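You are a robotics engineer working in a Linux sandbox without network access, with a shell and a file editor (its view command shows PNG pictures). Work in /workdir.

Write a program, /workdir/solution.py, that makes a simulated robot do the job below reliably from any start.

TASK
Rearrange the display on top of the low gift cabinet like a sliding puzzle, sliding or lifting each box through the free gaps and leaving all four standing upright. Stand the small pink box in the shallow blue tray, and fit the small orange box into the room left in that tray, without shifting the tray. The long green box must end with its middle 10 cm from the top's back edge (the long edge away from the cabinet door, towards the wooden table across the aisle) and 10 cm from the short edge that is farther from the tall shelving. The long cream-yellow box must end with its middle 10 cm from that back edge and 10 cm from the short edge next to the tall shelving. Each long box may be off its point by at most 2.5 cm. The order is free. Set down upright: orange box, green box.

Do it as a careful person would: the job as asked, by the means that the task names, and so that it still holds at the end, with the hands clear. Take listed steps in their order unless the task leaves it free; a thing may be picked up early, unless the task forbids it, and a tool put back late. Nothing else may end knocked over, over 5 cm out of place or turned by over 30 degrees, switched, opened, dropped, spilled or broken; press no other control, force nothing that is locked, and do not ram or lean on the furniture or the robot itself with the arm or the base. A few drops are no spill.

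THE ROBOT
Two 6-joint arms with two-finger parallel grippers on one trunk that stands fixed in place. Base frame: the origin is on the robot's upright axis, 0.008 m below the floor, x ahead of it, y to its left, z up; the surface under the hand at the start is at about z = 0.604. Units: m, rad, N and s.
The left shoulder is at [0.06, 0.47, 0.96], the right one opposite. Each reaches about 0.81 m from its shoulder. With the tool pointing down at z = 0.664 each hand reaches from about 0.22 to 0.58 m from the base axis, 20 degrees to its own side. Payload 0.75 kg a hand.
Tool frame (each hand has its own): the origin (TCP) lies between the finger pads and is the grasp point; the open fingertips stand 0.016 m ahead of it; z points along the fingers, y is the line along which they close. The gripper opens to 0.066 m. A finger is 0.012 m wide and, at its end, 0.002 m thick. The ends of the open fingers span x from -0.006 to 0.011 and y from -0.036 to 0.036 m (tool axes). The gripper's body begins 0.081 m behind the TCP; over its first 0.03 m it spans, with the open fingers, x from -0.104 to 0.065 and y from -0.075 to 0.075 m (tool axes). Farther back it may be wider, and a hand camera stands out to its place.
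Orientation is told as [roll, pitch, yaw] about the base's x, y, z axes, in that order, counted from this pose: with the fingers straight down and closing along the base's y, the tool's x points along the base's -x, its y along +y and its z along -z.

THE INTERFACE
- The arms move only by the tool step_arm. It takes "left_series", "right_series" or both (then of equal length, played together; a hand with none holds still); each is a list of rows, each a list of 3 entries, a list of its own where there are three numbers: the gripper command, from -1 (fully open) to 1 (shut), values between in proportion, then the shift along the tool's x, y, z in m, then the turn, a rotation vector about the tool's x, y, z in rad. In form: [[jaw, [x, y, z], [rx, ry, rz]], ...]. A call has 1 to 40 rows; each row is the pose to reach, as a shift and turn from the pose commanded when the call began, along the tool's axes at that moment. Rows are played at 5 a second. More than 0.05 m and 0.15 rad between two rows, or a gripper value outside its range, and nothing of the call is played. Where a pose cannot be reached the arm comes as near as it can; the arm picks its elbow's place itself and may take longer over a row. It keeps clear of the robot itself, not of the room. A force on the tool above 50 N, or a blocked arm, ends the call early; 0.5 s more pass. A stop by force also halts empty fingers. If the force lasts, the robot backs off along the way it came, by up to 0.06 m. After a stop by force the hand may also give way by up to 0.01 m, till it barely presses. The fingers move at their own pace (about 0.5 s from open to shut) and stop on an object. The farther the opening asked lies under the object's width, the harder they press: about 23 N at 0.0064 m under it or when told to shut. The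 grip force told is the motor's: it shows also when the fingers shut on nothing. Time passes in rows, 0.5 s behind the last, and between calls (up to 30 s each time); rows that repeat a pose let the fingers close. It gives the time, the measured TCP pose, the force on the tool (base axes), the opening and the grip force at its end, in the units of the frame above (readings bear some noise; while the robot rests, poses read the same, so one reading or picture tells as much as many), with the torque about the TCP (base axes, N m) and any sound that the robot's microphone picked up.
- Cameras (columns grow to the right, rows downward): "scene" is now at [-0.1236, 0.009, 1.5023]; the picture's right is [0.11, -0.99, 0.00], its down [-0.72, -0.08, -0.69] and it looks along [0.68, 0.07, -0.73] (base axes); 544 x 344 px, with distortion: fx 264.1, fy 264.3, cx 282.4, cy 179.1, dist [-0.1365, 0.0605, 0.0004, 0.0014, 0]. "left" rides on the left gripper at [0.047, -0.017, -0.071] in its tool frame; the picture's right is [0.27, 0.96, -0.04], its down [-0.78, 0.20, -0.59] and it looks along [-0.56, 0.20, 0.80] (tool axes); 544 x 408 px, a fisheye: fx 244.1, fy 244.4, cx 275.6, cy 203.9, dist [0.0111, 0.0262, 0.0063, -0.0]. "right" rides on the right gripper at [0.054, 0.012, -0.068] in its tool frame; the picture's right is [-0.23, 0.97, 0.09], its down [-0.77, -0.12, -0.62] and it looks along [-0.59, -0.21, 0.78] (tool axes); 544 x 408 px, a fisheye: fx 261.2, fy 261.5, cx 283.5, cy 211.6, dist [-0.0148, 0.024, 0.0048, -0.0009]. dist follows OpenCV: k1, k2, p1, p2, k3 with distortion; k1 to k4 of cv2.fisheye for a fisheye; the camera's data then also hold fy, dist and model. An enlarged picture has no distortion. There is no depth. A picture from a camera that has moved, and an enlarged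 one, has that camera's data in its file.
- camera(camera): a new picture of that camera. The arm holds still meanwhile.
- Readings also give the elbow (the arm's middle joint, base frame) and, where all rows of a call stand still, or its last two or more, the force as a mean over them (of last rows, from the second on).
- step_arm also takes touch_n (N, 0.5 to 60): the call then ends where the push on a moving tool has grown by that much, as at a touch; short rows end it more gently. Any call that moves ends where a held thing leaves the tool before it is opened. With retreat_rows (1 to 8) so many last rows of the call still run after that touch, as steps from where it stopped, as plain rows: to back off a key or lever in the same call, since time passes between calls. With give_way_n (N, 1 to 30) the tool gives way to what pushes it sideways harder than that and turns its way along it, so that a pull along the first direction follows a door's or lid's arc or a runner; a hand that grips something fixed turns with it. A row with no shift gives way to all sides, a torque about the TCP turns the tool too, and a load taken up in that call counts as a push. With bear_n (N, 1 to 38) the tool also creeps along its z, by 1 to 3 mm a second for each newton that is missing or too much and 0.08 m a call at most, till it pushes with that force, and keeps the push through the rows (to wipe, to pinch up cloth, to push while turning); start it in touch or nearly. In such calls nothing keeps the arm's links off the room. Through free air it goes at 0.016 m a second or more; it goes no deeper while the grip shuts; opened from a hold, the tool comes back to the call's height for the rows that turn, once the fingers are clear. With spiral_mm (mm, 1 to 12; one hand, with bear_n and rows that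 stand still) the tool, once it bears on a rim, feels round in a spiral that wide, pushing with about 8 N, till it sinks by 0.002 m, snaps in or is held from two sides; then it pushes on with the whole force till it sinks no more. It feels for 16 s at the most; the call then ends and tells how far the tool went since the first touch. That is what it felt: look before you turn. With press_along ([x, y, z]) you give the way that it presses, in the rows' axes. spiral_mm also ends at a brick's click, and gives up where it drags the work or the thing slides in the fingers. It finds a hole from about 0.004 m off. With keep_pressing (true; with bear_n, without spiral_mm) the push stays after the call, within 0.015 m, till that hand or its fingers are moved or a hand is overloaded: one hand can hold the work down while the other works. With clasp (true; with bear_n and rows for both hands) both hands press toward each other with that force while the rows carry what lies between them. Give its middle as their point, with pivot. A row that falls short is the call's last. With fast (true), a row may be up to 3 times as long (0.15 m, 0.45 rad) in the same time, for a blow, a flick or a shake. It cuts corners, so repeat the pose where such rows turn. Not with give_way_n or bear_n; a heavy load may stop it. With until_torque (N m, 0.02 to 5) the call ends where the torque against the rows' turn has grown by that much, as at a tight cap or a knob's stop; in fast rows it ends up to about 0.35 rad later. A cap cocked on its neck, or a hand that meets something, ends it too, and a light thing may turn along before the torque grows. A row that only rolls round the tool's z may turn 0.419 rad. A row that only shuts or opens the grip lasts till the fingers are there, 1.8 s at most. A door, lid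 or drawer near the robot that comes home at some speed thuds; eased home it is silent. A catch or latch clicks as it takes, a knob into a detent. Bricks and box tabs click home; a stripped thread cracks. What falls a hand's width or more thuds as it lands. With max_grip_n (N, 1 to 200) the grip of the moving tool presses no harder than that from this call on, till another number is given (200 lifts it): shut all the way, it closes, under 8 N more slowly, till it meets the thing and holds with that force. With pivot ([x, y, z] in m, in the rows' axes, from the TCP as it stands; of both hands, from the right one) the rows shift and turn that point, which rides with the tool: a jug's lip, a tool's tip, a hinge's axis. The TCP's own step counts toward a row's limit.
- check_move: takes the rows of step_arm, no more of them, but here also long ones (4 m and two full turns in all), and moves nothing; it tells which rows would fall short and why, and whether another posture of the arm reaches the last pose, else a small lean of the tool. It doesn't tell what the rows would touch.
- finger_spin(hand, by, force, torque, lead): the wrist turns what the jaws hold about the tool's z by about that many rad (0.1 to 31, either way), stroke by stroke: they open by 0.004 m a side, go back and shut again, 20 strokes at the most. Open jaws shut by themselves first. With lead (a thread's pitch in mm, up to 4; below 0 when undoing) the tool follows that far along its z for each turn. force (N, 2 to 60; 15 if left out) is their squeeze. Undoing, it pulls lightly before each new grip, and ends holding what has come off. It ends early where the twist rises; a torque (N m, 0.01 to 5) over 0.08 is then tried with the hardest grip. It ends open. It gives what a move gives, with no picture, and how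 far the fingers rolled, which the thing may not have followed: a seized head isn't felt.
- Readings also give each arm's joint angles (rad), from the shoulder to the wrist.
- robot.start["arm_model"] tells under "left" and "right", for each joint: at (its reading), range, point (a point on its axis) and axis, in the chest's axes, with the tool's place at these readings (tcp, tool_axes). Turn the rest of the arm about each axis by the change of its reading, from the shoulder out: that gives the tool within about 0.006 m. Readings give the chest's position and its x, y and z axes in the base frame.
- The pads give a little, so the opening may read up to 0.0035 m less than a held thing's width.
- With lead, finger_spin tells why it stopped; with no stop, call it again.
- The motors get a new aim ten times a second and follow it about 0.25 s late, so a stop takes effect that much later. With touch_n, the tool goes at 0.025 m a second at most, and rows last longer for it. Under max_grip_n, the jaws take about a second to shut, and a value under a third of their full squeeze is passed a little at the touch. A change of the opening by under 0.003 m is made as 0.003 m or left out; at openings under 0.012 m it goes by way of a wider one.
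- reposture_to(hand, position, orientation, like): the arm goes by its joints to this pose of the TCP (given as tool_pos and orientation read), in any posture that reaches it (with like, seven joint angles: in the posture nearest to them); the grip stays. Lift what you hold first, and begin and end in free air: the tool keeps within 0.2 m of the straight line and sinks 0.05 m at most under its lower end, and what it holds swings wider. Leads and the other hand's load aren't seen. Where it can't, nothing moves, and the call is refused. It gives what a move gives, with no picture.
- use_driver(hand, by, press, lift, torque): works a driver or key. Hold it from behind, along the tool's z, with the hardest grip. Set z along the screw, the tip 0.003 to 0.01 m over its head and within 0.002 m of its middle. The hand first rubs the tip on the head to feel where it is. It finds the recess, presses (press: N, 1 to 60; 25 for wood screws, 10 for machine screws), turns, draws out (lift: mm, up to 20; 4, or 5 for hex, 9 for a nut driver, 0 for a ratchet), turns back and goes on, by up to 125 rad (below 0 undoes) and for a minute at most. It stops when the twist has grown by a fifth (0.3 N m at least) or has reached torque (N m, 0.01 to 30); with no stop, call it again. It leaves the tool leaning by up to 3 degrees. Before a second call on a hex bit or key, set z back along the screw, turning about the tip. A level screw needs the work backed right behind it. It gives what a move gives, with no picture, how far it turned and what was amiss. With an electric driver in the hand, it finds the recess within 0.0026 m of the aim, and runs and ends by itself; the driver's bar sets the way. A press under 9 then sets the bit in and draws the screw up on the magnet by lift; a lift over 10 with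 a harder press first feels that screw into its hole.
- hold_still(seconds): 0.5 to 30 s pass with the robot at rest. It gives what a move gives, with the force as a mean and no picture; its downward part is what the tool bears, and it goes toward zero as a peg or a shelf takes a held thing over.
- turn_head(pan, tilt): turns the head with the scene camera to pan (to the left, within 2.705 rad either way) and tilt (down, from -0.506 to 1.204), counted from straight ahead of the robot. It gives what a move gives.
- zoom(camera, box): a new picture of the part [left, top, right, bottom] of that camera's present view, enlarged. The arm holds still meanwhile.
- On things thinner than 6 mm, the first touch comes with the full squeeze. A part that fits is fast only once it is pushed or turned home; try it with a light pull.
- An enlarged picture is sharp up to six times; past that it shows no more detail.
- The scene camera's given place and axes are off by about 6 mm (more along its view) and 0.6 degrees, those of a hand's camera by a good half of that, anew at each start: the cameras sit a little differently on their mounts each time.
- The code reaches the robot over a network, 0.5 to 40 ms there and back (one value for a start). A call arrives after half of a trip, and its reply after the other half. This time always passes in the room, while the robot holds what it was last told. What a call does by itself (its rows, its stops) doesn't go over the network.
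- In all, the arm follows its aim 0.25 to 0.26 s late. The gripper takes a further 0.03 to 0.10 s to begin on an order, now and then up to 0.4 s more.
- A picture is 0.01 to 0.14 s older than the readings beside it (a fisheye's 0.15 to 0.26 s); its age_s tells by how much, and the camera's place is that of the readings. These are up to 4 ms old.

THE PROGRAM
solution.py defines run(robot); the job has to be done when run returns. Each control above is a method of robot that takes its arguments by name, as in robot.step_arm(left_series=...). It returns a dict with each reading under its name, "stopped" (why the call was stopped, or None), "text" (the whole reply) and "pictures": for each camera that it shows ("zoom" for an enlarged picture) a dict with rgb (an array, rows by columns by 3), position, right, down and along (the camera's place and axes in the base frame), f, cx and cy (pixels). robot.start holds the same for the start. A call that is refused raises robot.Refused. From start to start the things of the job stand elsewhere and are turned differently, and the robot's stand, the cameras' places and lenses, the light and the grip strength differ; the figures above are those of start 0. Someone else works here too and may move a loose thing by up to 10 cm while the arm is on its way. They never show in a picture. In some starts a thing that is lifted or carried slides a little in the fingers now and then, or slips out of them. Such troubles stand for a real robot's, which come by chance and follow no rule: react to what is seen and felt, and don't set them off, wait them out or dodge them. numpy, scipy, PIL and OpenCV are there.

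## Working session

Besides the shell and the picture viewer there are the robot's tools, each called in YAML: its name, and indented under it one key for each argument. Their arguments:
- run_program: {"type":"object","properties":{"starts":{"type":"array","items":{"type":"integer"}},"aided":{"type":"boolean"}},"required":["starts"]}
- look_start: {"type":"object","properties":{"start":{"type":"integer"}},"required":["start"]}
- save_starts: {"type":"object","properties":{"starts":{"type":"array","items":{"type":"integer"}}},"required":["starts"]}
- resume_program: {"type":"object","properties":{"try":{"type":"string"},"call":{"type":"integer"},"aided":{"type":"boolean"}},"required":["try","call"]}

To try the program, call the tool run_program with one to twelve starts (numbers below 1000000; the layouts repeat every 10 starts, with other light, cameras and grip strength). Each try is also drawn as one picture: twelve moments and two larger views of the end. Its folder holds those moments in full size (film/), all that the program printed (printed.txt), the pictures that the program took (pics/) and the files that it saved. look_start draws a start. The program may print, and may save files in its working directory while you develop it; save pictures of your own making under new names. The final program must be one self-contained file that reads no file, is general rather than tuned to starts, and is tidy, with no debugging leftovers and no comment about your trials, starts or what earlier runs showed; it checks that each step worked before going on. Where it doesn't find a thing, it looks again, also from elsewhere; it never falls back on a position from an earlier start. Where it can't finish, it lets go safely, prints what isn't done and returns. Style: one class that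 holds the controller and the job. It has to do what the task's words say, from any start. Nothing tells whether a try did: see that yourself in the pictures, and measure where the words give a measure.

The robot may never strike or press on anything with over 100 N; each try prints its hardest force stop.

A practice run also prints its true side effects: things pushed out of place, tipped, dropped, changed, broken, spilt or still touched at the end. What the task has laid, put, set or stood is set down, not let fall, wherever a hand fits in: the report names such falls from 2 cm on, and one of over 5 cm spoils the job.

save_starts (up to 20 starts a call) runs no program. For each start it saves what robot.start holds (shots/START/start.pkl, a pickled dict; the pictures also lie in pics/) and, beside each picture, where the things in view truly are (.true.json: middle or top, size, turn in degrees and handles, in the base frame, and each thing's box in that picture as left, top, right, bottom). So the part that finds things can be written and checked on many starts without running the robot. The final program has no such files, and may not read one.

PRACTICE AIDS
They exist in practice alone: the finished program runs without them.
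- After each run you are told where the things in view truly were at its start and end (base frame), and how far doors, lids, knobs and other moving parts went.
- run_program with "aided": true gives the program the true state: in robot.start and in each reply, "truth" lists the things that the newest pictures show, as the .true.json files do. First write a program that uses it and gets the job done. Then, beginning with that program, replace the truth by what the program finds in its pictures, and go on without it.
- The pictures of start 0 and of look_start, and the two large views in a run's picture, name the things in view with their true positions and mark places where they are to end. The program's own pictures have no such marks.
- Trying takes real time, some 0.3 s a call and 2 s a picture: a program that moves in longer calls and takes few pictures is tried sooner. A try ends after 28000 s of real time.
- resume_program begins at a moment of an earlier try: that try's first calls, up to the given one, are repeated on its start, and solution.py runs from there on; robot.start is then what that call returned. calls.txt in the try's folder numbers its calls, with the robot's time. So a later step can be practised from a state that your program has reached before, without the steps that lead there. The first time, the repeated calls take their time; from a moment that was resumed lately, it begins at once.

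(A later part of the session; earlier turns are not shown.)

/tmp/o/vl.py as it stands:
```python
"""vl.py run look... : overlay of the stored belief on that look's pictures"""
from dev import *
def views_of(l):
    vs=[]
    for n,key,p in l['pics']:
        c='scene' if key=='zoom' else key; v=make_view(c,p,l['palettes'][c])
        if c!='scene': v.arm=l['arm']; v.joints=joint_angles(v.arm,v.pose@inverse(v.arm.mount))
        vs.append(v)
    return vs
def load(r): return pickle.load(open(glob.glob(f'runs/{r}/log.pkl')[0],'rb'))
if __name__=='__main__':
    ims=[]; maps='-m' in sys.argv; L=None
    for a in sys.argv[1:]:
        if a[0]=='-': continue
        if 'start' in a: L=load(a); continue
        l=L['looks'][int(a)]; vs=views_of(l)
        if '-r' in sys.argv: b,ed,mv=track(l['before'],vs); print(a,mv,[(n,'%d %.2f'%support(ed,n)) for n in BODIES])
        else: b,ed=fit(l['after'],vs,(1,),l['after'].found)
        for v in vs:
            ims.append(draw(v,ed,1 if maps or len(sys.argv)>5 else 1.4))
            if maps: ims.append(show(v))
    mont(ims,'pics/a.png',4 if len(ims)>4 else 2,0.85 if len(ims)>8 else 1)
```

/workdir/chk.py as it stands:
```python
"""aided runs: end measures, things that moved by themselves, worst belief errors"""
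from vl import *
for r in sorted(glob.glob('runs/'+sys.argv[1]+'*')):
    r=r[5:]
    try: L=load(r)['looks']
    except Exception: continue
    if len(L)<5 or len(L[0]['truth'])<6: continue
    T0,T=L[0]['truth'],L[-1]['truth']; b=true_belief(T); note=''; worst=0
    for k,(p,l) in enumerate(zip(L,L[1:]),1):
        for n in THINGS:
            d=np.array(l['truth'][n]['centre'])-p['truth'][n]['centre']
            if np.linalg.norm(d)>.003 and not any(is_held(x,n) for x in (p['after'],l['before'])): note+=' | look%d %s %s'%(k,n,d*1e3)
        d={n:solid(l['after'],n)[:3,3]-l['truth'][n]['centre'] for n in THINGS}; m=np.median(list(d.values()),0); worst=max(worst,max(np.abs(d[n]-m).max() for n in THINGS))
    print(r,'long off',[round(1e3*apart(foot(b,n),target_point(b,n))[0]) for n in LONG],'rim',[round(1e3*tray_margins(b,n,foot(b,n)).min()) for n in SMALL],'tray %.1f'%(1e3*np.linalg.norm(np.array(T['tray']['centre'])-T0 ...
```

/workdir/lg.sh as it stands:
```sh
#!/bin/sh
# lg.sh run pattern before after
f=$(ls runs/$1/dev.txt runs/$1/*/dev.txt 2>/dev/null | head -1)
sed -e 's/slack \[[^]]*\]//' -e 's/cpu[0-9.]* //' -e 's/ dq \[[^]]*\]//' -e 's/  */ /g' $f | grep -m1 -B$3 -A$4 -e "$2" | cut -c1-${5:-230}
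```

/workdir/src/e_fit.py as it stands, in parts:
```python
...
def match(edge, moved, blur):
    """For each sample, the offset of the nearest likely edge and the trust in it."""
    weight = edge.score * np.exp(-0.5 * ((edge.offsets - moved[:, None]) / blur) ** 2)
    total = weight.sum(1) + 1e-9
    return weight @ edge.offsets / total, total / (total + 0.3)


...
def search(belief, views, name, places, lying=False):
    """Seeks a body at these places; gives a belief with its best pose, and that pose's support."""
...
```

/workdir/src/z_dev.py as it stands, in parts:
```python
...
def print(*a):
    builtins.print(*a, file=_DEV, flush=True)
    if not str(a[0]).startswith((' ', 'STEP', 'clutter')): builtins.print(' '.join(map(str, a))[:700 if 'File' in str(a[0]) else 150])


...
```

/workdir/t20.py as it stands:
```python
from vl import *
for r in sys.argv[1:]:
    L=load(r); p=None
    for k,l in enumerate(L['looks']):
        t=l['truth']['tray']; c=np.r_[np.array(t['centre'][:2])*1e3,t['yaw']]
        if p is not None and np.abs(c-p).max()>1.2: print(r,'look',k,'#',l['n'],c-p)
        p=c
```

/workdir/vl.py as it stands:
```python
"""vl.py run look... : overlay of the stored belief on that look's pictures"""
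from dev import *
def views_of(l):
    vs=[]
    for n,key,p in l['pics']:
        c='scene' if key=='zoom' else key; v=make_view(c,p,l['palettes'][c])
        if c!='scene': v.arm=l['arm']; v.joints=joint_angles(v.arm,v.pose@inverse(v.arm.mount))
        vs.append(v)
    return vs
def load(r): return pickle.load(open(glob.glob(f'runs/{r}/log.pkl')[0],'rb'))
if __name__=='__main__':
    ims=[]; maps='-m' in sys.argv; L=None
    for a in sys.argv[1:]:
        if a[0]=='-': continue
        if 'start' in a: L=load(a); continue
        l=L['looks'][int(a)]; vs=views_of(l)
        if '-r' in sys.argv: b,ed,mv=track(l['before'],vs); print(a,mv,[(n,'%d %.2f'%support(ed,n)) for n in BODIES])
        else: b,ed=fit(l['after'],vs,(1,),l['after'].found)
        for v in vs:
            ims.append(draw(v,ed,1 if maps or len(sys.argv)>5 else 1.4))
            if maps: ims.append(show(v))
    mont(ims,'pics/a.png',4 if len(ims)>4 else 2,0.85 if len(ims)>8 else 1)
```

run_program:
  starts: [44,48,50,51,52,53,54,55,56,57,58,59]
  aided: true

```text
start 44: the program ran to its end; ended at 232 s after 135 calls; force stops 0; side effects: none; picture: runs/025_start44/film.png
truly, at the start (base frame, m): jelly mix box middle [0.614, 0.416, 0.695], turned 118.0 degrees; coin dish middle [0.497, 0.449, 0.645], turned 78.0 degrees; pudding mix box middle [0.638, 0.537, 0.695], turned -16.0 degrees; butter biscuits box middle [0.543, 0.649, 0.7], turned 82.0 degrees; gift cabinet top top [0.514, 0.454, 0.638], turned 86.0 degrees; matcha wafers box middle [0.545, 0.242, 0.7], turned 78.0 degrees
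truly, at the end (base frame, m): jelly mix box middle [0.486, 0.406, 0.699], turned 168.0 degrees; coin dish middle [0.497, 0.449, 0.645], turned 78.0 degrees; pudding mix box middle [0.507, 0.496, 0.699], turned -12.0 degrees; butter biscuits box middle [0.467, 0.668, 0.7], turned 86.0 degrees; matcha wafers box middle [0.436, 0.25, 0.7], turned 86.0 degrees
truly, parts that move: gift cabinet door turns from 0 (shut) to 105 (open) degrees: 0 at the start, 0 to 0 on the way, 0 at the end
END real 657 looks 31

start 48: the program ran to its end; ended at 257 s after 147 calls; force stops 0; side effects: none; picture: runs/025_start48/film.png
truly, at the start (base frame, m): jelly mix box middle [0.327, -0.035, 0.638], turned -82.0 degrees; coin dish middle [0.498, -0.095, 0.593], turned 173.0 degrees; pudding mix box middle [0.333, -0.127, 0.638], turned -94.0 degrees; butter biscuits box middle [0.41, -0.288, 0.643], turned -95.0 degrees; gift cabinet top top [0.464, -0.088, 0.586], turned -89.0 degrees; matcha wafers box middle [0.44, 0.122, 0.643], turned -88.0 degrees; bath salts pouch middle [0.717, -0.614, 0.823], turned -88.0 degrees
truly, at the end (base frame, m): jelly mix box middle [0.457, -0.09, 0.642], turned -97.0 degrees; coin dish middle [0.498, -0.095, 0.593], turned 173.0 degrees; pudding mix box middle [0.535, -0.1, 0.642], turned -97.0 degrees; butter biscuits box middle [0.519, -0.27, 0.643], turned -89.0 degrees; gift cabinet top top [0.464, -0.088, 0.586], turned -89.0 degrees; matcha wafers box middle [0.512, 0.096, 0.643], turned -89.0 degrees
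truly, parts that move: gift cabinet door turns from 0 (shut) to 105 (open) degrees: 0 at the start, 0 to 0 on the way, 0 at the end
END real 692 looks 32

start 50: the program ran to its end; ended at 122 s after 67 calls; force stops 0; side effects: the hand isn't clear of butter biscuits; butter biscuits box was let fall 3 cm into its place; picture: runs/025_start50/film.png
truly, at the start (base frame, m): jelly mix box middle [0.332, 0.122, 0.657], turned -93.0 degrees; coin dish middle [0.464, 0.086, 0.611], turned -179.0 degrees; pudding mix box middle [0.334, 0.014, 0.657], turned -83.0 degrees; butter biscuits box middle [0.348, -0.137, 0.662], turned -72.0 degrees; gift cabinet top top [0.43, 0.094, 0.604], turned -89.0 degrees; matcha wafers box middle [0.31, 0.278, 0.662], turned -89.0 degrees; bath salts pouch middle [0.718, -0.447, 0.845], turned -63.0 degrees
truly, at the end (base frame, m): jelly mix box middle [0.423, 0.084, 0.661], turned -89.0 degrees; coin dish middle [0.464, 0.086, 0.611], turned -179.0 degrees; pudding mix box middle [0.334, 0.014, 0.657], turned -83.0 degrees; butter biscuits box middle [0.351, -0.135, 0.662], turned -72.0 degrees; matcha wafers box middle [0.31, 0.278, 0.662], turned -89.0 degrees
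truly, parts that move: gift cabinet door turns from 0 (shut) to 105 (open) degrees: 0 at the start, 0 to 0 on the way, 0 at the end
Trouble: step_arm stopped: stopped in row 16 (right hand): the held thing left the tool; the commanded pose is now the measured one
line 429, in cast
    back = inverse(solid)
  File "solution.py", line 62, in inverse
    return np.linalg.inv(pose)
           ~~~~~~~~~~~~~^^^^^^
    ainv = _umath_linalg.inv(a, signature=signature)
    raise LinAlgError("Singular matrix")
numpy.linalg.LinAlgError: Singular matrix

END real 324 looks 12

start 51: the program ran to its end; ended at 250 s after 137 calls; force stops 0; side effects: none; picture: runs/025_start51/film.png
truly, at the start (base frame, m): jelly mix box middle [0.328, 0.144, 0.629], turned -21.0 degrees; coin dish middle [0.51, 0.101, 0.584], turned 94.0 degrees; pudding mix box middle [0.326, 0.048, 0.629], turned -11.0 degrees; butter biscuits box middle [0.378, -0.093, 0.634], turned -84.0 degrees; gift cabinet top top [0.432, 0.094, 0.578], turned -92.0 degrees; matcha wafers box middle [0.381, 0.279, 0.634], turned -103.0 degrees
truly, at the end (base frame, m): jelly mix box middle [0.51, 0.142, 0.633], turned 4.0 degrees; coin dish middle [0.511, 0.101, 0.584], turned 94.0 degrees; pudding mix box middle [0.514, 0.07, 0.633], turned 4.0 degrees; butter biscuits box middle [0.478, -0.087, 0.634], turned -92.0 degrees; gift cabinet top top [0.432, 0.094, 0.578], turned -92.0 degrees; matcha wafers box middle [0.487, 0.272, 0.634], turned -92.0 degrees
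truly, parts that move: gift cabinet door turns from 0 (shut) to 105 (open) degrees: 0 at the start, 0 to 0 on the way, 0 at the end
END real 667 looks 31

start 52: the program ran to its end; ended at 245 s after 141 calls; force stops 0; side effects: none; picture: runs/025_start52/film.png
truly, at the start (base frame, m): jelly mix box middle [0.295, 0.174, 0.643], turned -86.0 degrees; coin dish middle [0.5, 0.107, 0.597], turned 76.0 degrees; pudding mix box middle [0.302, 0.08, 0.643], turned -89.0 degrees; butter biscuits box middle [0.382, 0.018, 0.648], turned -83.0 degrees; gift cabinet top top [0.427, 0.129, 0.59], turned -86.0 degrees; matcha wafers box middle [0.374, 0.314, 0.648], turned -92.0 degrees
truly, at the end (base frame, m): jelly mix box middle [0.509, 0.149, 0.647], turned -14.0 degrees; coin dish middle [0.498, 0.109, 0.597], turned 76.0 degrees; pudding mix box middle [0.488, 0.072, 0.647], turned -14.0 degrees; butter biscuits box middle [0.493, -0.054, 0.648], turned -147.0 degrees; gift cabinet top top [0.427, 0.129, 0.59], turned -86.0 degrees; matcha wafers box middle [0.468, 0.32, 0.648], turned -86.0 degrees
truly, parts that move: gift cabinet door turns from 0 (shut) to 105 (open) degrees: 0 at the start, 0 to 0 on the way, 0 at the end
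END real 684 looks 31

start 53: the program ran to its end; ended at 235 s after 138 calls; force stops 0; side effects: none; picture: runs/025_start53/film.png
truly, at the start (base frame, m): jelly mix box middle [0.393, -0.013, 0.629], turned -89.0 degrees; coin dish middle [0.511, -0.061, 0.584], turned 165.0 degrees; pudding mix box middle [0.346, -0.124, 0.629], turned 56.0 degrees; butter biscuits box middle [0.44, -0.254, 0.634], turned -91.0 degrees; gift cabinet top top [0.472, -0.033, 0.578], turned -90.0 degrees; matcha wafers box middle [0.409, 0.185, 0.634], turned -84.0 degrees; bath salts pouch middle [0.72, -0.556, 0.811], turned -105.0 degrees
truly, at the end (base frame, m): jelly mix box middle [0.534, -0.067, 0.633], turned -105.0 degrees; coin dish middle [0.511, -0.061, 0.584], turned 165.0 degrees; pudding mix box middle [0.467, -0.049, 0.633], turned 75.0 degrees; butter biscuits box middle [0.522, -0.219, 0.634], turned -90.0 degrees; gift cabinet top top [0.472, -0.033, 0.578], turned -90.0 degrees; matcha wafers box middle [0.52, 0.147, 0.634], turned -75.0 degrees
truly, parts that move: gift cabinet door turns from 0 (shut) to 105 (open) degrees: 0 at the start, 0 to 0 on the way, 0 at the end
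END real 614 looks 32

start 54: the program ran to its end; ended at 152 s after 96 calls; force stops 0; side effects: the hand isn't clear of matcha wafers; matcha wafers box was let fall 2 cm into its place; picture: runs/025_start54/film.png
truly, at the start (base frame, m): jelly mix box middle [0.613, 0.416, 0.695], turned 118.0 degrees; coin dish middle [0.497, 0.45, 0.645], turned 78.0 degrees; pudding mix box middle [0.638, 0.537, 0.695], turned -16.0 degrees; butter biscuits box middle [0.543, 0.649, 0.7], turned 82.0 degrees; gift cabinet top top [0.514, 0.454, 0.638], turned 86.0 degrees; matcha wafers box middle [0.544, 0.242, 0.7], turned 78.0 degrees
truly, at the end (base frame, m): jelly mix box middle [0.487, 0.405, 0.699], turned 168.0 degrees; coin dish middle [0.497, 0.45, 0.645], turned 78.0 degrees; pudding mix box middle [0.506, 0.494, 0.699], turned -12.0 degrees; butter biscuits box middle [0.543, 0.649, 0.7], turned 82.0 degrees; matcha wafers box middle [0.548, 0.239, 0.7], turned 78.0 degrees
truly, parts that move: gift cabinet door turns from 0 (shut) to 105 (open) degrees: 0 at the start, 0 to 0 on the way, 0 at the end
Trouble: step_arm stopped: stopped in row 14 (left hand): the held thing left the tool; the commanded pose is now the measured one
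line 429, in cast
    back = inverse(solid)
  File "solution.py", line 62, in inverse
    return np.linalg.inv(pose)
           ~~~~~~~~~~~~~^^^^^^
    ainv = _umath_linalg.inv(a, signature=signature)
    raise LinAlgError("Singular matrix")
numpy.linalg.LinAlgError: Singular matrix

END real 420 looks 19

start 55: the program ran to its end; ended at 227 s after 136 calls; force stops 0; side effects: none; picture: runs/025_start55/film.png
truly, at the start (base frame, m): jelly mix box middle [0.304, 0.114, 0.647], turned 105.0 degrees; coin dish middle [0.508, 0.089, 0.602], turned -165.0 degrees; pudding mix box middle [0.325, -0.068, 0.647], turned -124.0 degrees; butter biscuits box middle [0.42, -0.149, 0.652], turned -85.0 degrees; gift cabinet top top [0.422, 0.067, 0.595], turned -86.0 degrees; matcha wafers box middle [0.355, 0.203, 0.652], turned -72.0 degrees
truly, at the end (base frame, m): jelly mix box middle [0.464, 0.078, 0.651], turned 105.0 degrees; coin dish middle [0.508, 0.089, 0.602], turned -165.0 degrees; pudding mix box middle [0.538, 0.098, 0.651], turned -75.0 degrees; butter biscuits box middle [0.488, -0.11, 0.652], turned -86.0 degrees; gift cabinet top top [0.422, 0.067, 0.595], turned -86.0 degrees; matcha wafers box middle [0.459, 0.254, 0.652], turned -86.0 degrees
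truly, parts that move: gift cabinet door turns from 0 (shut) to 105 (open) degrees: 0 at the start, 0 to 0 on the way, 0 at the end
END real 664 looks 31

start 56: the program ran to its end; ended at 237 s after 146 calls; force stops 0; side effects: none; picture: runs/025_start56/film.png
truly, at the start (base frame, m): jelly mix box middle [0.538, -0.484, 0.713], turned -29.0 degrees; coin dish middle [0.43, -0.337, 0.661], turned -123.0 degrees; pudding mix box middle [0.632, -0.369, 0.713], turned 29.0 degrees; butter biscuits box middle [0.645, -0.245, 0.718], turned 54.0 degrees; gift cabinet top top [0.478, -0.356, 0.654], turned 51.0 degrees; matcha wafers box middle [0.418, -0.567, 0.718], turned 68.0 degrees
truly, at the end (base frame, m): jelly mix box middle [0.404, -0.377, 0.717], turned -33.0 degrees; coin dish middle [0.43, -0.337, 0.661], turned -123.0 degrees; pudding mix box middle [0.455, -0.297, 0.717], turned -33.0 degrees; butter biscuits box middle [0.563, -0.141, 0.718], turned 51.0 degrees; gift cabinet top top [0.478, -0.356, 0.654], turned 51.0 degrees; matcha wafers box middle [0.286, -0.482, 0.718], turned 51.0 degrees
truly, parts that move: gift cabinet door turns from 0 (shut) to 105 (open) degrees: 0 at the start, 0 to 0 on the way, 0 at the end
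END real 661 looks 31

start 57: the program ran to its end; ended at 329 s after 198 calls; force stops 0; side effects: none; picture: runs/025_start57/film.png
truly, at the start (base frame, m): jelly mix box middle [0.376, 0.211, 0.654], turned -102.0 degrees; coin dish middle [0.57, 0.153, 0.607], turned -79.0 degrees; pudding mix box middle [0.373, 0.108, 0.654], turned -74.0 degrees; butter biscuits box middle [0.472, -0.048, 0.659], turned -86.0 degrees; gift cabinet top top [0.472, 0.12, 0.6], turned -87.0 degrees; matcha wafers box middle [0.446, 0.35, 0.659], turned -87.0 degrees
truly, at the end (base frame, m): jelly mix box middle [0.588, 0.133, 0.658], turned 112.0 degrees; coin dish middle [0.593, 0.166, 0.607], turned -67.0 degrees; pudding mix box middle [0.576, 0.205, 0.658], turned 23.0 degrees; butter biscuits box middle [0.536, -0.069, 0.659], turned -102.0 degrees; gift cabinet top top [0.472, 0.12, 0.6], turned -87.0 degrees; matcha wafers box middle [0.515, 0.312, 0.659], turned -132.0 degrees
truly, parts that move: gift cabinet door turns from 0 (shut) to 105 (open) degrees: 0 at the start, 0 to 0 on the way, 0 at the end
Trouble: step_arm stopped: stopped in row 3 (left hand): the held thing left the tool; the commanded pose is now the measured one
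END real 916 looks 45

start 58: the program ran to its end; ended at 217 s after 138 calls; force stops 0; side effects: none; picture: runs/025_start58/film.png
truly, at the start (base frame, m): jelly mix box middle [0.327, -0.035, 0.638], turned -82.0 degrees; coin dish middle [0.498, -0.095, 0.593], turned 173.0 degrees; pudding mix box middle [0.333, -0.127, 0.638], turned -94.0 degrees; butter biscuits box middle [0.41, -0.288, 0.643], turned -95.0 degrees; gift cabinet top top [0.464, -0.088, 0.586], turned -89.0 degrees; matcha wafers box middle [0.44, 0.122, 0.643], turned -88.0 degrees; bath salts pouch middle [0.717, -0.615, 0.823], turned -88.0 degrees
truly, at the end (base frame, m): jelly mix box middle [0.534, -0.1, 0.642], turned -97.0 degrees; coin dish middle [0.498, -0.095, 0.593], turned 173.0 degrees; pudding mix box middle [0.457, -0.091, 0.642], turned -97.0 degrees; butter biscuits box middle [0.52, -0.27, 0.643], turned -89.0 degrees; gift cabinet top top [0.464, -0.088, 0.586], turned -89.0 degrees; matcha wafers box middle [0.511, 0.094, 0.643], turned -89.0 degrees
truly, parts that move: gift cabinet door turns from 0 (shut) to 105 (open) degrees: 0 at the start, 0 to 0 on the way, 0 at the end
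END real 581 looks 31

start 59: the program ran to its end; ended at 221 s after 137 calls; force stops 0; side effects: none; picture: runs/025_start59/film.png
truly, at the start (base frame, m): jelly mix box middle [0.328, 0.136, 0.623], turned -168.0 degrees; coin dish middle [0.471, 0.126, 0.578], turned 4.0 degrees; pudding mix box middle [0.327, 0.066, 0.623], turned 177.0 degrees; butter biscuits box middle [0.444, -0.059, 0.628], turned -84.0 degrees; gift cabinet top top [0.427, 0.095, 0.572], turned -85.0 degrees; matcha wafers box middle [0.289, 0.291, 0.628], turned -83.0 degrees
truly, at the end (base frame, m): jelly mix box middle [0.505, 0.128, 0.627], turned -86.0 degrees; coin dish middle [0.471, 0.126, 0.578], turned 4.0 degrees; pudding mix box middle [0.431, 0.124, 0.627], turned 94.0 degrees; butter biscuits box middle [0.491, -0.079, 0.628], turned -85.0 degrees; gift cabinet top top [0.427, 0.095, 0.572], turned -85.0 degrees; matcha wafers box middle [0.461, 0.277, 0.628], turned -85.0 degrees
truly, parts that move: gift cabinet door turns from 0 (shut) to 105 (open) degrees: 0 at the start, 0 to 0 on the way, 0 at the end
END real 612 looks 31
```

```bash
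cd /workdir && for s in 50 54; do ./lg.sh 025_start$s "TEXT" 3 7 200 | sed -e 's/cab [0-9/]* tra [0-9/]* //'; echo; done; ./lg.sh 025_start57 "TEXT" 16 14 260 | sed -e 's/cab [0-9/]* //' -e 's/gre [0-9/]* cre [0-9/]* //'; OMP_NUM_THREADS=1 python3 chk.py 025; python3 t20.py 025_start57 025_start52
```

```text
 drive #59 r 5 err [-0.3 1. -0.1] F [-8.5, -8.4, 7.8]
 look11 #61 t110 pin 75/68 ora 73/71 gre 80/73 cre 65/140 hand 64/168 
 jaws #62 0.0 -> 47.2, 5.4 N
 TEXT 63 stopped in row 16 (right hand): the held thing left the tool; the commanded pose is now the measured one
Trouble: step_arm stopped: stopped in row 16 (right hand): the held thing left the tool; the commanded pose is now the measured one
 drive #64 r 1 DOWN err [1. 1.8 4.2] F [2.8, 2.8, -8.1]
line 429, in cast
 back = inverse(solid)
 File "solution.py", line 62, in inverse
 return np.linalg.inv(pose)
 ~~~~~~~~~~~~~^^^^^^

 drive #88 l 5 err [-0.8 1.1 -0.4] F [-7.8, 2.9, 6.5]
 look18 #90 t140 pin 92/57 ora 57/57 gre 85/134 cre 47/36 hand 80/205 
 jaws #91 0.0 -> 48.6, 5.5 N
 TEXT 92 stopped in row 14 (left hand): the held thing left the tool; the commanded pose is now the measured one
Trouble: step_arm stopped: stopped in row 14 (left hand): the held thing left the tool; the commanded pose is now the measured one
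 drive #93 l 1 DOWN err [ 1.6 -0.9 5.5] F [5.2, -2.2, -8.1]
line 429, in cast
 back = inverse(solid)
 File "solution.py", line 62, in inverse
 return np.linalg.inv(pose)
 ~~~~~~~~~~~~~^^^^^^

 look2 #27 t31 tra 98/50 pin 95/60 ora 98/50 hand 84/139 
STEP green left free lean 0 grasp [ 0. 0. 98.4] goal [508. 310.8 598.9] 48 vias 0 cost 0.68
 jaws #28 63.2 -> 63.0, 0.0 N
 drive #29 l 6 err [-0.7 0.8 0. ] F [2.5, 0.7, 5.5]
 look3 #31 t40 tra 97/49 pin 90/63 ora 98/50 hand 84/150 
 drive #32 l 5 err [-0.4 -0.1 -0.9] F [-9.4, 3.8, 8.0]
 look4 #34 t42 tra 97/49 pin 93/59 ora 98/50 hand 85/128 
 jaws #35 0.0 -> 44.3, 4.8 N
 drive #36 l 3 err [ 1.9 -1.5 1.7] F [11.8, -3.7, -15.0]
 look5 #38 t50 tra 97/49 pin 88/70 ora 100/51 hand 83/141 HELD [-0.7 -0.3] depth -13.9 lean 0.7 side 0.1 twist -0.4 gap -4.0 
STEP green left held lean 1 grasp [ -0.7 -0.3 129.9] goal [507.3 310.4 600.6] 48 vias 0 cost 0.63
 drive #39 l 14 err [ 0.2 -0.5 -0. ] F [-15.9, 6.5, 0.1]
 look6 #41 t59 tra 98/72 pin 95/46 ora 98/51 hand 87/152 HELD [-1.9 -0.3] depth -14.6 lean 0.6 side 0.1 twist -0.4 gap -4.0 
STEP green left held lean 1 grasp [ -1.9 -0.3 130.8] goal [507.8 310.7 600.6] 48 vias 0 cost 0.36
 drive #42 l 3 err [-1.7 0.9 0.1] F [-12.4, 4.8, 3.1]
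 look7 #44 t65 tra 98/75 pin 95/46 ora 100/51 hand 87/155 HELD [-1.9 -0.2] depth -14.6 lean 0.5 side 0.2 twist -0.4 gap -4.0 
 TEXT 45 stopped in row 3 (left hand): the held thing left the tool; the commanded pose is now the measured one
Trouble: step_arm stopped: stopped in row 3 (left hand): the held thing left the tool; the commanded pose is now the measured one
 jaws #46 60.2 -> 60.0, 0.0 N
 drive #47 l 8 DOWN err [ 5. -1.5 12.1] F [-0.7, 1.1, -8.3]
 look8 #50 t72 tra 98/64 pin 89/46 ora 98/51 hand 86/147 
STEP green left free lean 0 grasp [ 0. 0. 98.3] goal [508.5 311.2 600.8] 48 vias 0 cost 0.55
 jaws #51 63.8 -> 64.0, 0.1 N
 drive #52 l 8 err [-2.6 1.5 -1.4] F [-13.2, 4.2, 6.1]
 drive #53 l 1 err [1.1 0. 0.9] F [-10.3, 4.2, 0.6]
 look9 #55 t82 tra 98/73 pin 93/46 ora 98/51 hand 87/170 
 drive #56 l 5 err [-0.7 0.2 -0.4] F [-12.0, 3.9, 6.8]
 look10 #58 t85 tra 98/81 pin 87/47 ora 100/51 hand 88/152 
 jaws #59 0.0 -> 44.5, 4.8 N
 drive #60 l 3 err [ 1.1 -0.1 1.3] F [16.5, -5.3, -14.3]
 look11 #62 t92 tra 98/74 pin 91/47 ora 98/51 hand 86/151 HELD [ 0.8 -0.7] depth -10.9 lean 0.1 side 0.5 twist -0.3 gap -4.4 
025_start44 long off [2, 4] rim [11, 13] tray 0.0 tilt 0 err 2 
025_start48 long off [1, 1] rim [12, 11] tray 0.0 tilt 0 err 2 
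025_start50 long off [171, 146] rim [11, -75] tray 0.0 tilt 0 err 2 
025_start51 long off [2, 3] rim [10, 11] tray 1.0 tilt 0 err 3 
025_start52 long off [2, 2] rim [11, 11] tray 2.8 tilt 0 err 2 
025_start53 long off [1, 6] rim [12, 11] tray 0.0 tilt 0 err 3 
025_start54 long off [110, 82] rim [12, 13] tray 0.0 tilt 0 err 2 
025_start55 long off [1, 3] rim [11, 11] tray 0.0 tilt 0 err 3 
025_start56 long off [1, 2] rim [13, 13] tray 0.0 tilt 0 err 2 
025_start57 long off [4, 2] rim [13, 12] tray 26.4 tilt 0 err 17  | look33 tray [23. 12.  0.] | look33 orange [14.  9.  0.]
025_start58 long off [3, 2] rim [11, 11] tray 0.0 tilt 0 err 2 
025_start59 long off [2, 2] rim [11, 11] tray 0.0 tilt 0 err 1 
025_start57 look 33 # 151 [23. 12. 11.]
025_start52 look 8 # 52 [-2.  2.  0.]
```

```bash
cd /workdir && ./lg.sh 025_start57 "look34" 22 0 260 | sed -e 's/cab [0-9/]* //' -e 's/gre [0-9/]* cre [0-9/]* //'; cat > t24.py <<'E'
import re,glob,numpy as np,sys
for f in sorted(glob.glob('runs/%s*/dev.txt'%sys.argv[1])):
    out=[]; name=None; F=None
    for line in open(f):
        m=re.match(r'STEP (\w+) .*free .*grasp \[\s*(\S+)\s+(\S+)\s+(\S+)\s*\]',line)
        if m: name=m[1]
        m=re.search(r'jaws #\d+ 0.0 -> (\S+), (\S+) N',line)
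        if m: F=m[2]; out.append('%s %s:'%(name[0],F))
        m=re.search(r'HELD .* depth (\S+) lean',line)
        if m and out: out[-1]+=' %d'%round(float(m[1]))
        if line.startswith('Trouble') and 'left the tool' in line: out[-1]+=' OUT'
    print(f[5:8],f[14:16],' | '.join(out))
E
python3 t24.py '02[2-5]'
```

```text
 drive #129 l 1 err [ 0.2 0.5 -0.4] F [-16.5, 11.6, 6.5]
 drive #130 l 1 DOWN err [ 1.3 -0.6 1.9] F [2.7, -1.5, 3.8]
 jaws #131 55.1 -> 55.2, 0.0 N
 drive #132 l 10 err [ 1.2 -1.5 2.7] F [0.0, -0.3, -8.4]
 look28 #134 t219 tra 92/63 pin 98/50 ora 95/96 hand 72/188 
STEP pink left free lean -30 grasp [-20. 0. 89.6] goal [571.7 117.1 603.8] 11 vias 2 cost 2.53
 drive #135 l 22 err [-0.4 -2. -1.5] F [11.3, -12.5, -7.2]
 look29 #137 t226 tra 80/25 pin 95/93 ora 80/31 hand 95/181 
STEP pink left free lean -30 grasp [-20. 0. 89.6] goal [571.9 117.2 604.3] 11 vias 2 cost 2.26
 jaws #138 57.6 -> 58.2, 0.2 N
 drive #139 l 6 err [-0.5 -0.2 -1.2] F [-7.6, 9.6, 6.5]
 look30 #141 t230 tra 80/20 pin 97/115 ora 97/38 hand 98/194 
 drive #142 l 5 err [ 0.3 0. -0.4] F [-8.3, 9.0, 7.2]
 look31 #144 t233 tra 84/26 pin 89/141 ora 89/47 hand 90/187 
 jaws #145 0.0 -> 37.5, 4.9 N
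 drive #146 l 3 err [ 0.5 -0.5 -0.2] F [9.3, -12.0, -13.2]
 look32 #148 t240 tra 85/21 pin 92/125 ora 100/43 hand 93/194 HELD [-20.3 -0.3] depth 11.3 lean -34.1 side 0.1 twist -0.3 gap -5.3 ERR pink [ 0.3 -0.7 0.3] tilt 5
STEP pink left held lean -34 grasp [-20.3 -0.3 96.3] goal [572.1 117.2 604.7] 11 vias 2 cost 0.91
 drive #149 l 24 err [0.3 1.2 0.3] F [-14.3, 13.9, 6.9]
 look33 #151 t247 tra 76/39 pin 60/90 ora 82/68 hand 75/220 HELD [-27.3 -0.8] depth -3.6 lean -55.4 side -0.1 twist -0.3 gap -5.3 MOVED [('tray', 51), ('orange', 20)] MISSING [] ERR tray [4.9 2. 0. ] tilt 0 ERR pink [17.4 1.8 2.
STEP pink DETOUR left held lean -55 grasp [-27.3 -0.8 111.1] goal [466.6 121.6 601.1] 0 vias 0 cost 3.12
 drive #152 l 12 err [0.5 1.8 0. ] F [6.6, -10.5, -13.8]
 look34 #154 t258 tra 81/32 pin 64/73 ora 85/48 hand 76/258 HELD [-21.4 -0.8] depth -3.8 lean -56.6 side -0.1 twist -0.4 gap -5.3 ERR pink [7.4 0. 8.3] tilt 19
022 12 p 5.1: 20 20 19 | g 6.3: 19 19 19 | c 7.2: 20 26 13 13 | o 6.4: 20 20 20 | c 7.9: 17 17 17
022 16 p 5.6: 20 20 20 | g 5.1: 19 18 19 | c 6.8: 7 7 7 | o 5.8: 18 18 19
022 22 p 4.6: 19 10 10 | g 6.6: 18 18 18 | c 5.2: 19 14 14 | o 6.2: 18 17 17
022 26 p 4.7: 17 17 17 | g 6.9: 17 11 11 | c 6.5: 7 7 7 | o 5.4: 16 16 16
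022 30 p 5.6: 11 2 1 | o 6.3: 19 19 19 | g 5.0: -6 -6 -6 | c 6.2: 17 17 18
022 31 p 7.7: 19 18 18 | o 6.4: 9 9 9 | g 7.2: 17 18 17 | c 6.2: 19 19 19
022 32 p 6.2: 20 12 11 | g 6.1: 18 18 18 | c 7.3: OUT | c 7.5: 23 23 23 | o 6.1: 18 18 18
022 33 g 4.4: 18 18 18 | o 6.1: 7 7 7 | p 6.7: 6 6 7 | c 7.4: 19 19 19
022 35 o 5.5: 8 9 9 | p 6.2: 7 4 3 | g 6.5: 18 18 19 | c 7.4: 18 11 11
022 36 
022 37 g 5.9: 18 18 18 | c 7.0: 19 19 19 | o 5.8: 19 1 -4 -4 -4 -4 -4 -4 -4 -2 -4 -2 -2 -4 -9 -10 -10 -9 -5 -5 -5 -6 -7 -7 -6 -7
022 39 g 5.9: 18 10 11 | c 7.8: 3 3 3 | p 5.1: 18 18 18 | o 5.9: 17 17 17
023 34 p 6.1: 20 14 14 | o 5.3: 20 19 18 | g 7.0: 20 21 20 | c 6.6: 19 19 19
023 36 p 6.1: 15 15 15 | g 6.1: 19 19 19 | c 6.5: 7 8 7 | o 5.7: 19 20 19
023 37 g 6.7: 17 18 18 | c 7.2: 18 19 19 | o 5.8: 17 17 17 | p 6.6: 19 19 19
023 38 g 7.0: 19 20 19 | o 6.6: 8 8 8 | p 6.2: 16 16 16 | c 7.2: 18 18 18
023 40 p 5.0: 19 19 19 | o 5.5: -4 -4 -4 | g 5.5: 18 19 19 | c 6.1: 19 19 20
023 41 c 6.9: 19 OUT | c 6.3: -5 -6 -5 | p 6.6: 20 20 20 | o 5.2: 8 8 8 | g 4.9: 17 12 12
023 42 p 4.8: 19 17 18 | g 5.3: 17 16 16 | c 7.8: 18 18 18 | o 5.4: 8 7 8
023 43 g 4.8: 18 19 19 | p 6.0: 7 5 5 | o 6.5: 8 8 8 | c 7.1: 19 19 19
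023 45 o 5.2: 8 7 8 | p 5.6: 9 -12 -12 | g 7.0: 18 18 18 | c 7.9: 11 11 11
023 46 p 5.9: 18 18 18 | g 4.7: 19 18 18 | c 6.8: 9 9 9 | o 4.7: 18 13 13
023 47 g 5.0: 20 19 19 | c 7.4: 20 20 21 | o 5.8: 19 18 18 | p 5.7: 18 18 18
023 49 g 6.9: 19 19 19 | c 7.6: 19 19 19 | p 6.2: 19 19 18 | o 6.4: 19 19 19
024 31 p 11.2: 17 | p 14.0: 12 6 6 | o 12.4: 18 15 15 | g 13.1: 16 OUT | g 13.4: 19 19 19 | c 13.6: 18 18 18
024 34 p 13.0: 8 | p 14.1: 23 26 27 | o 12.7: 18 18 18 | g 14.0: 18 18 18 | c 13.0: 0 OUT | c 13.7: OUT | c 13.4: 17 17 17
024 40 p 13.5: 20 | p 14.3: 16 13 13 | o 14.1: 19 19 19 | g 15.1: 18 18 18 | c 15.1: 18 18 19
024 42 p 9.9: 19 | p 9.5: 19 19 19 | g 9.7: 17 17 17 | c 10.1: 19 12 12 | o 9.5: 16 16 16
024 43 g 13.0: 18 18 18 | p 13.7: 8 | o 13.3: 10 9 10 | c 15.2: 20 20 20
024 45 o 4.0: 8 | o 3.4: -2 OUT | o 10.2: 16 17 | p 3.6: 8 4 4 | g 2.8: -6 OUT | g 2.5: 17 17 17 | c 4.9: 19 19 19
024 46 p 3.2: 20 | p 2.8: 1 1 1 | g 5.5: 19 19 19 | c 4.4: 9 6 6 | o 2.5: 20 17 16
024 49 g 3.4: 18 19 19 | c 5.9: 5 4 4 | p 3.1: 19 | p 3.8: 20 19 19 | o 3.3: -16 -16 -16
025 44 p 4.6: 19 19 19 | o 5.5: 18 18 18 | g 5.2: 17 13 14 | c 5.5: 17 18 18
025 48 o 4.5: 10 10 10 | p 3.9: 19 19 19 | g 6.3: 18 17 18 | c 7.4: -3 -3 -3
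025 50 p 5.3: 20 20 20 | c 5.4: OUT
025 51 g 4.5: 18 18 18 | c 7.7: 21 20 20 | o 4.4: 7 8 8 | p 4.3: 19 19 19
025 52 p 5.8: 18 18 18 | g 5.2: 17 17 17 | c 5.9: 19 19 19 | o 5.3: 18 18 18
025 53 g 5.0: 17 17 17 | p 4.8: 9 9 9 | o 4.7: 8 8 8 | c 6.5: 20 19 19
025 54 p 6.1: 16 16 16 | o 5.5: 19 19 19 | g 5.5: OUT
025 55 o 4.7: 8 8 8 | p 5.8: 8 8 8 | g 4.9: 17 17 17 | c 5.3: 18 18 18
025 56 p 4.9: 20 19 19 | g 5.6: 17 17 17 | c 4.6: 9 4 2 | o 6.3: 16 16 16
025 57 g 4.8: -14 -15 -15 OUT | g 4.8: -11 -11 -14 | c 5.8: 19 19 19 | o 5.1: 18 18 17 | p 4.9: 11 -4 -4 0 | p 5.0: 7 6 6
025 58 p 4.7: 18 18 18 | o 5.8: 18 13 12 | g 6.6: 18 18 17 | c 6.4: 18 18 18
025 59 g 4.7: 18 18 19 | c 7.7: -5 -5 -5 | p 4.0: 18 19 18 | o 5.1: 19 13 13
```

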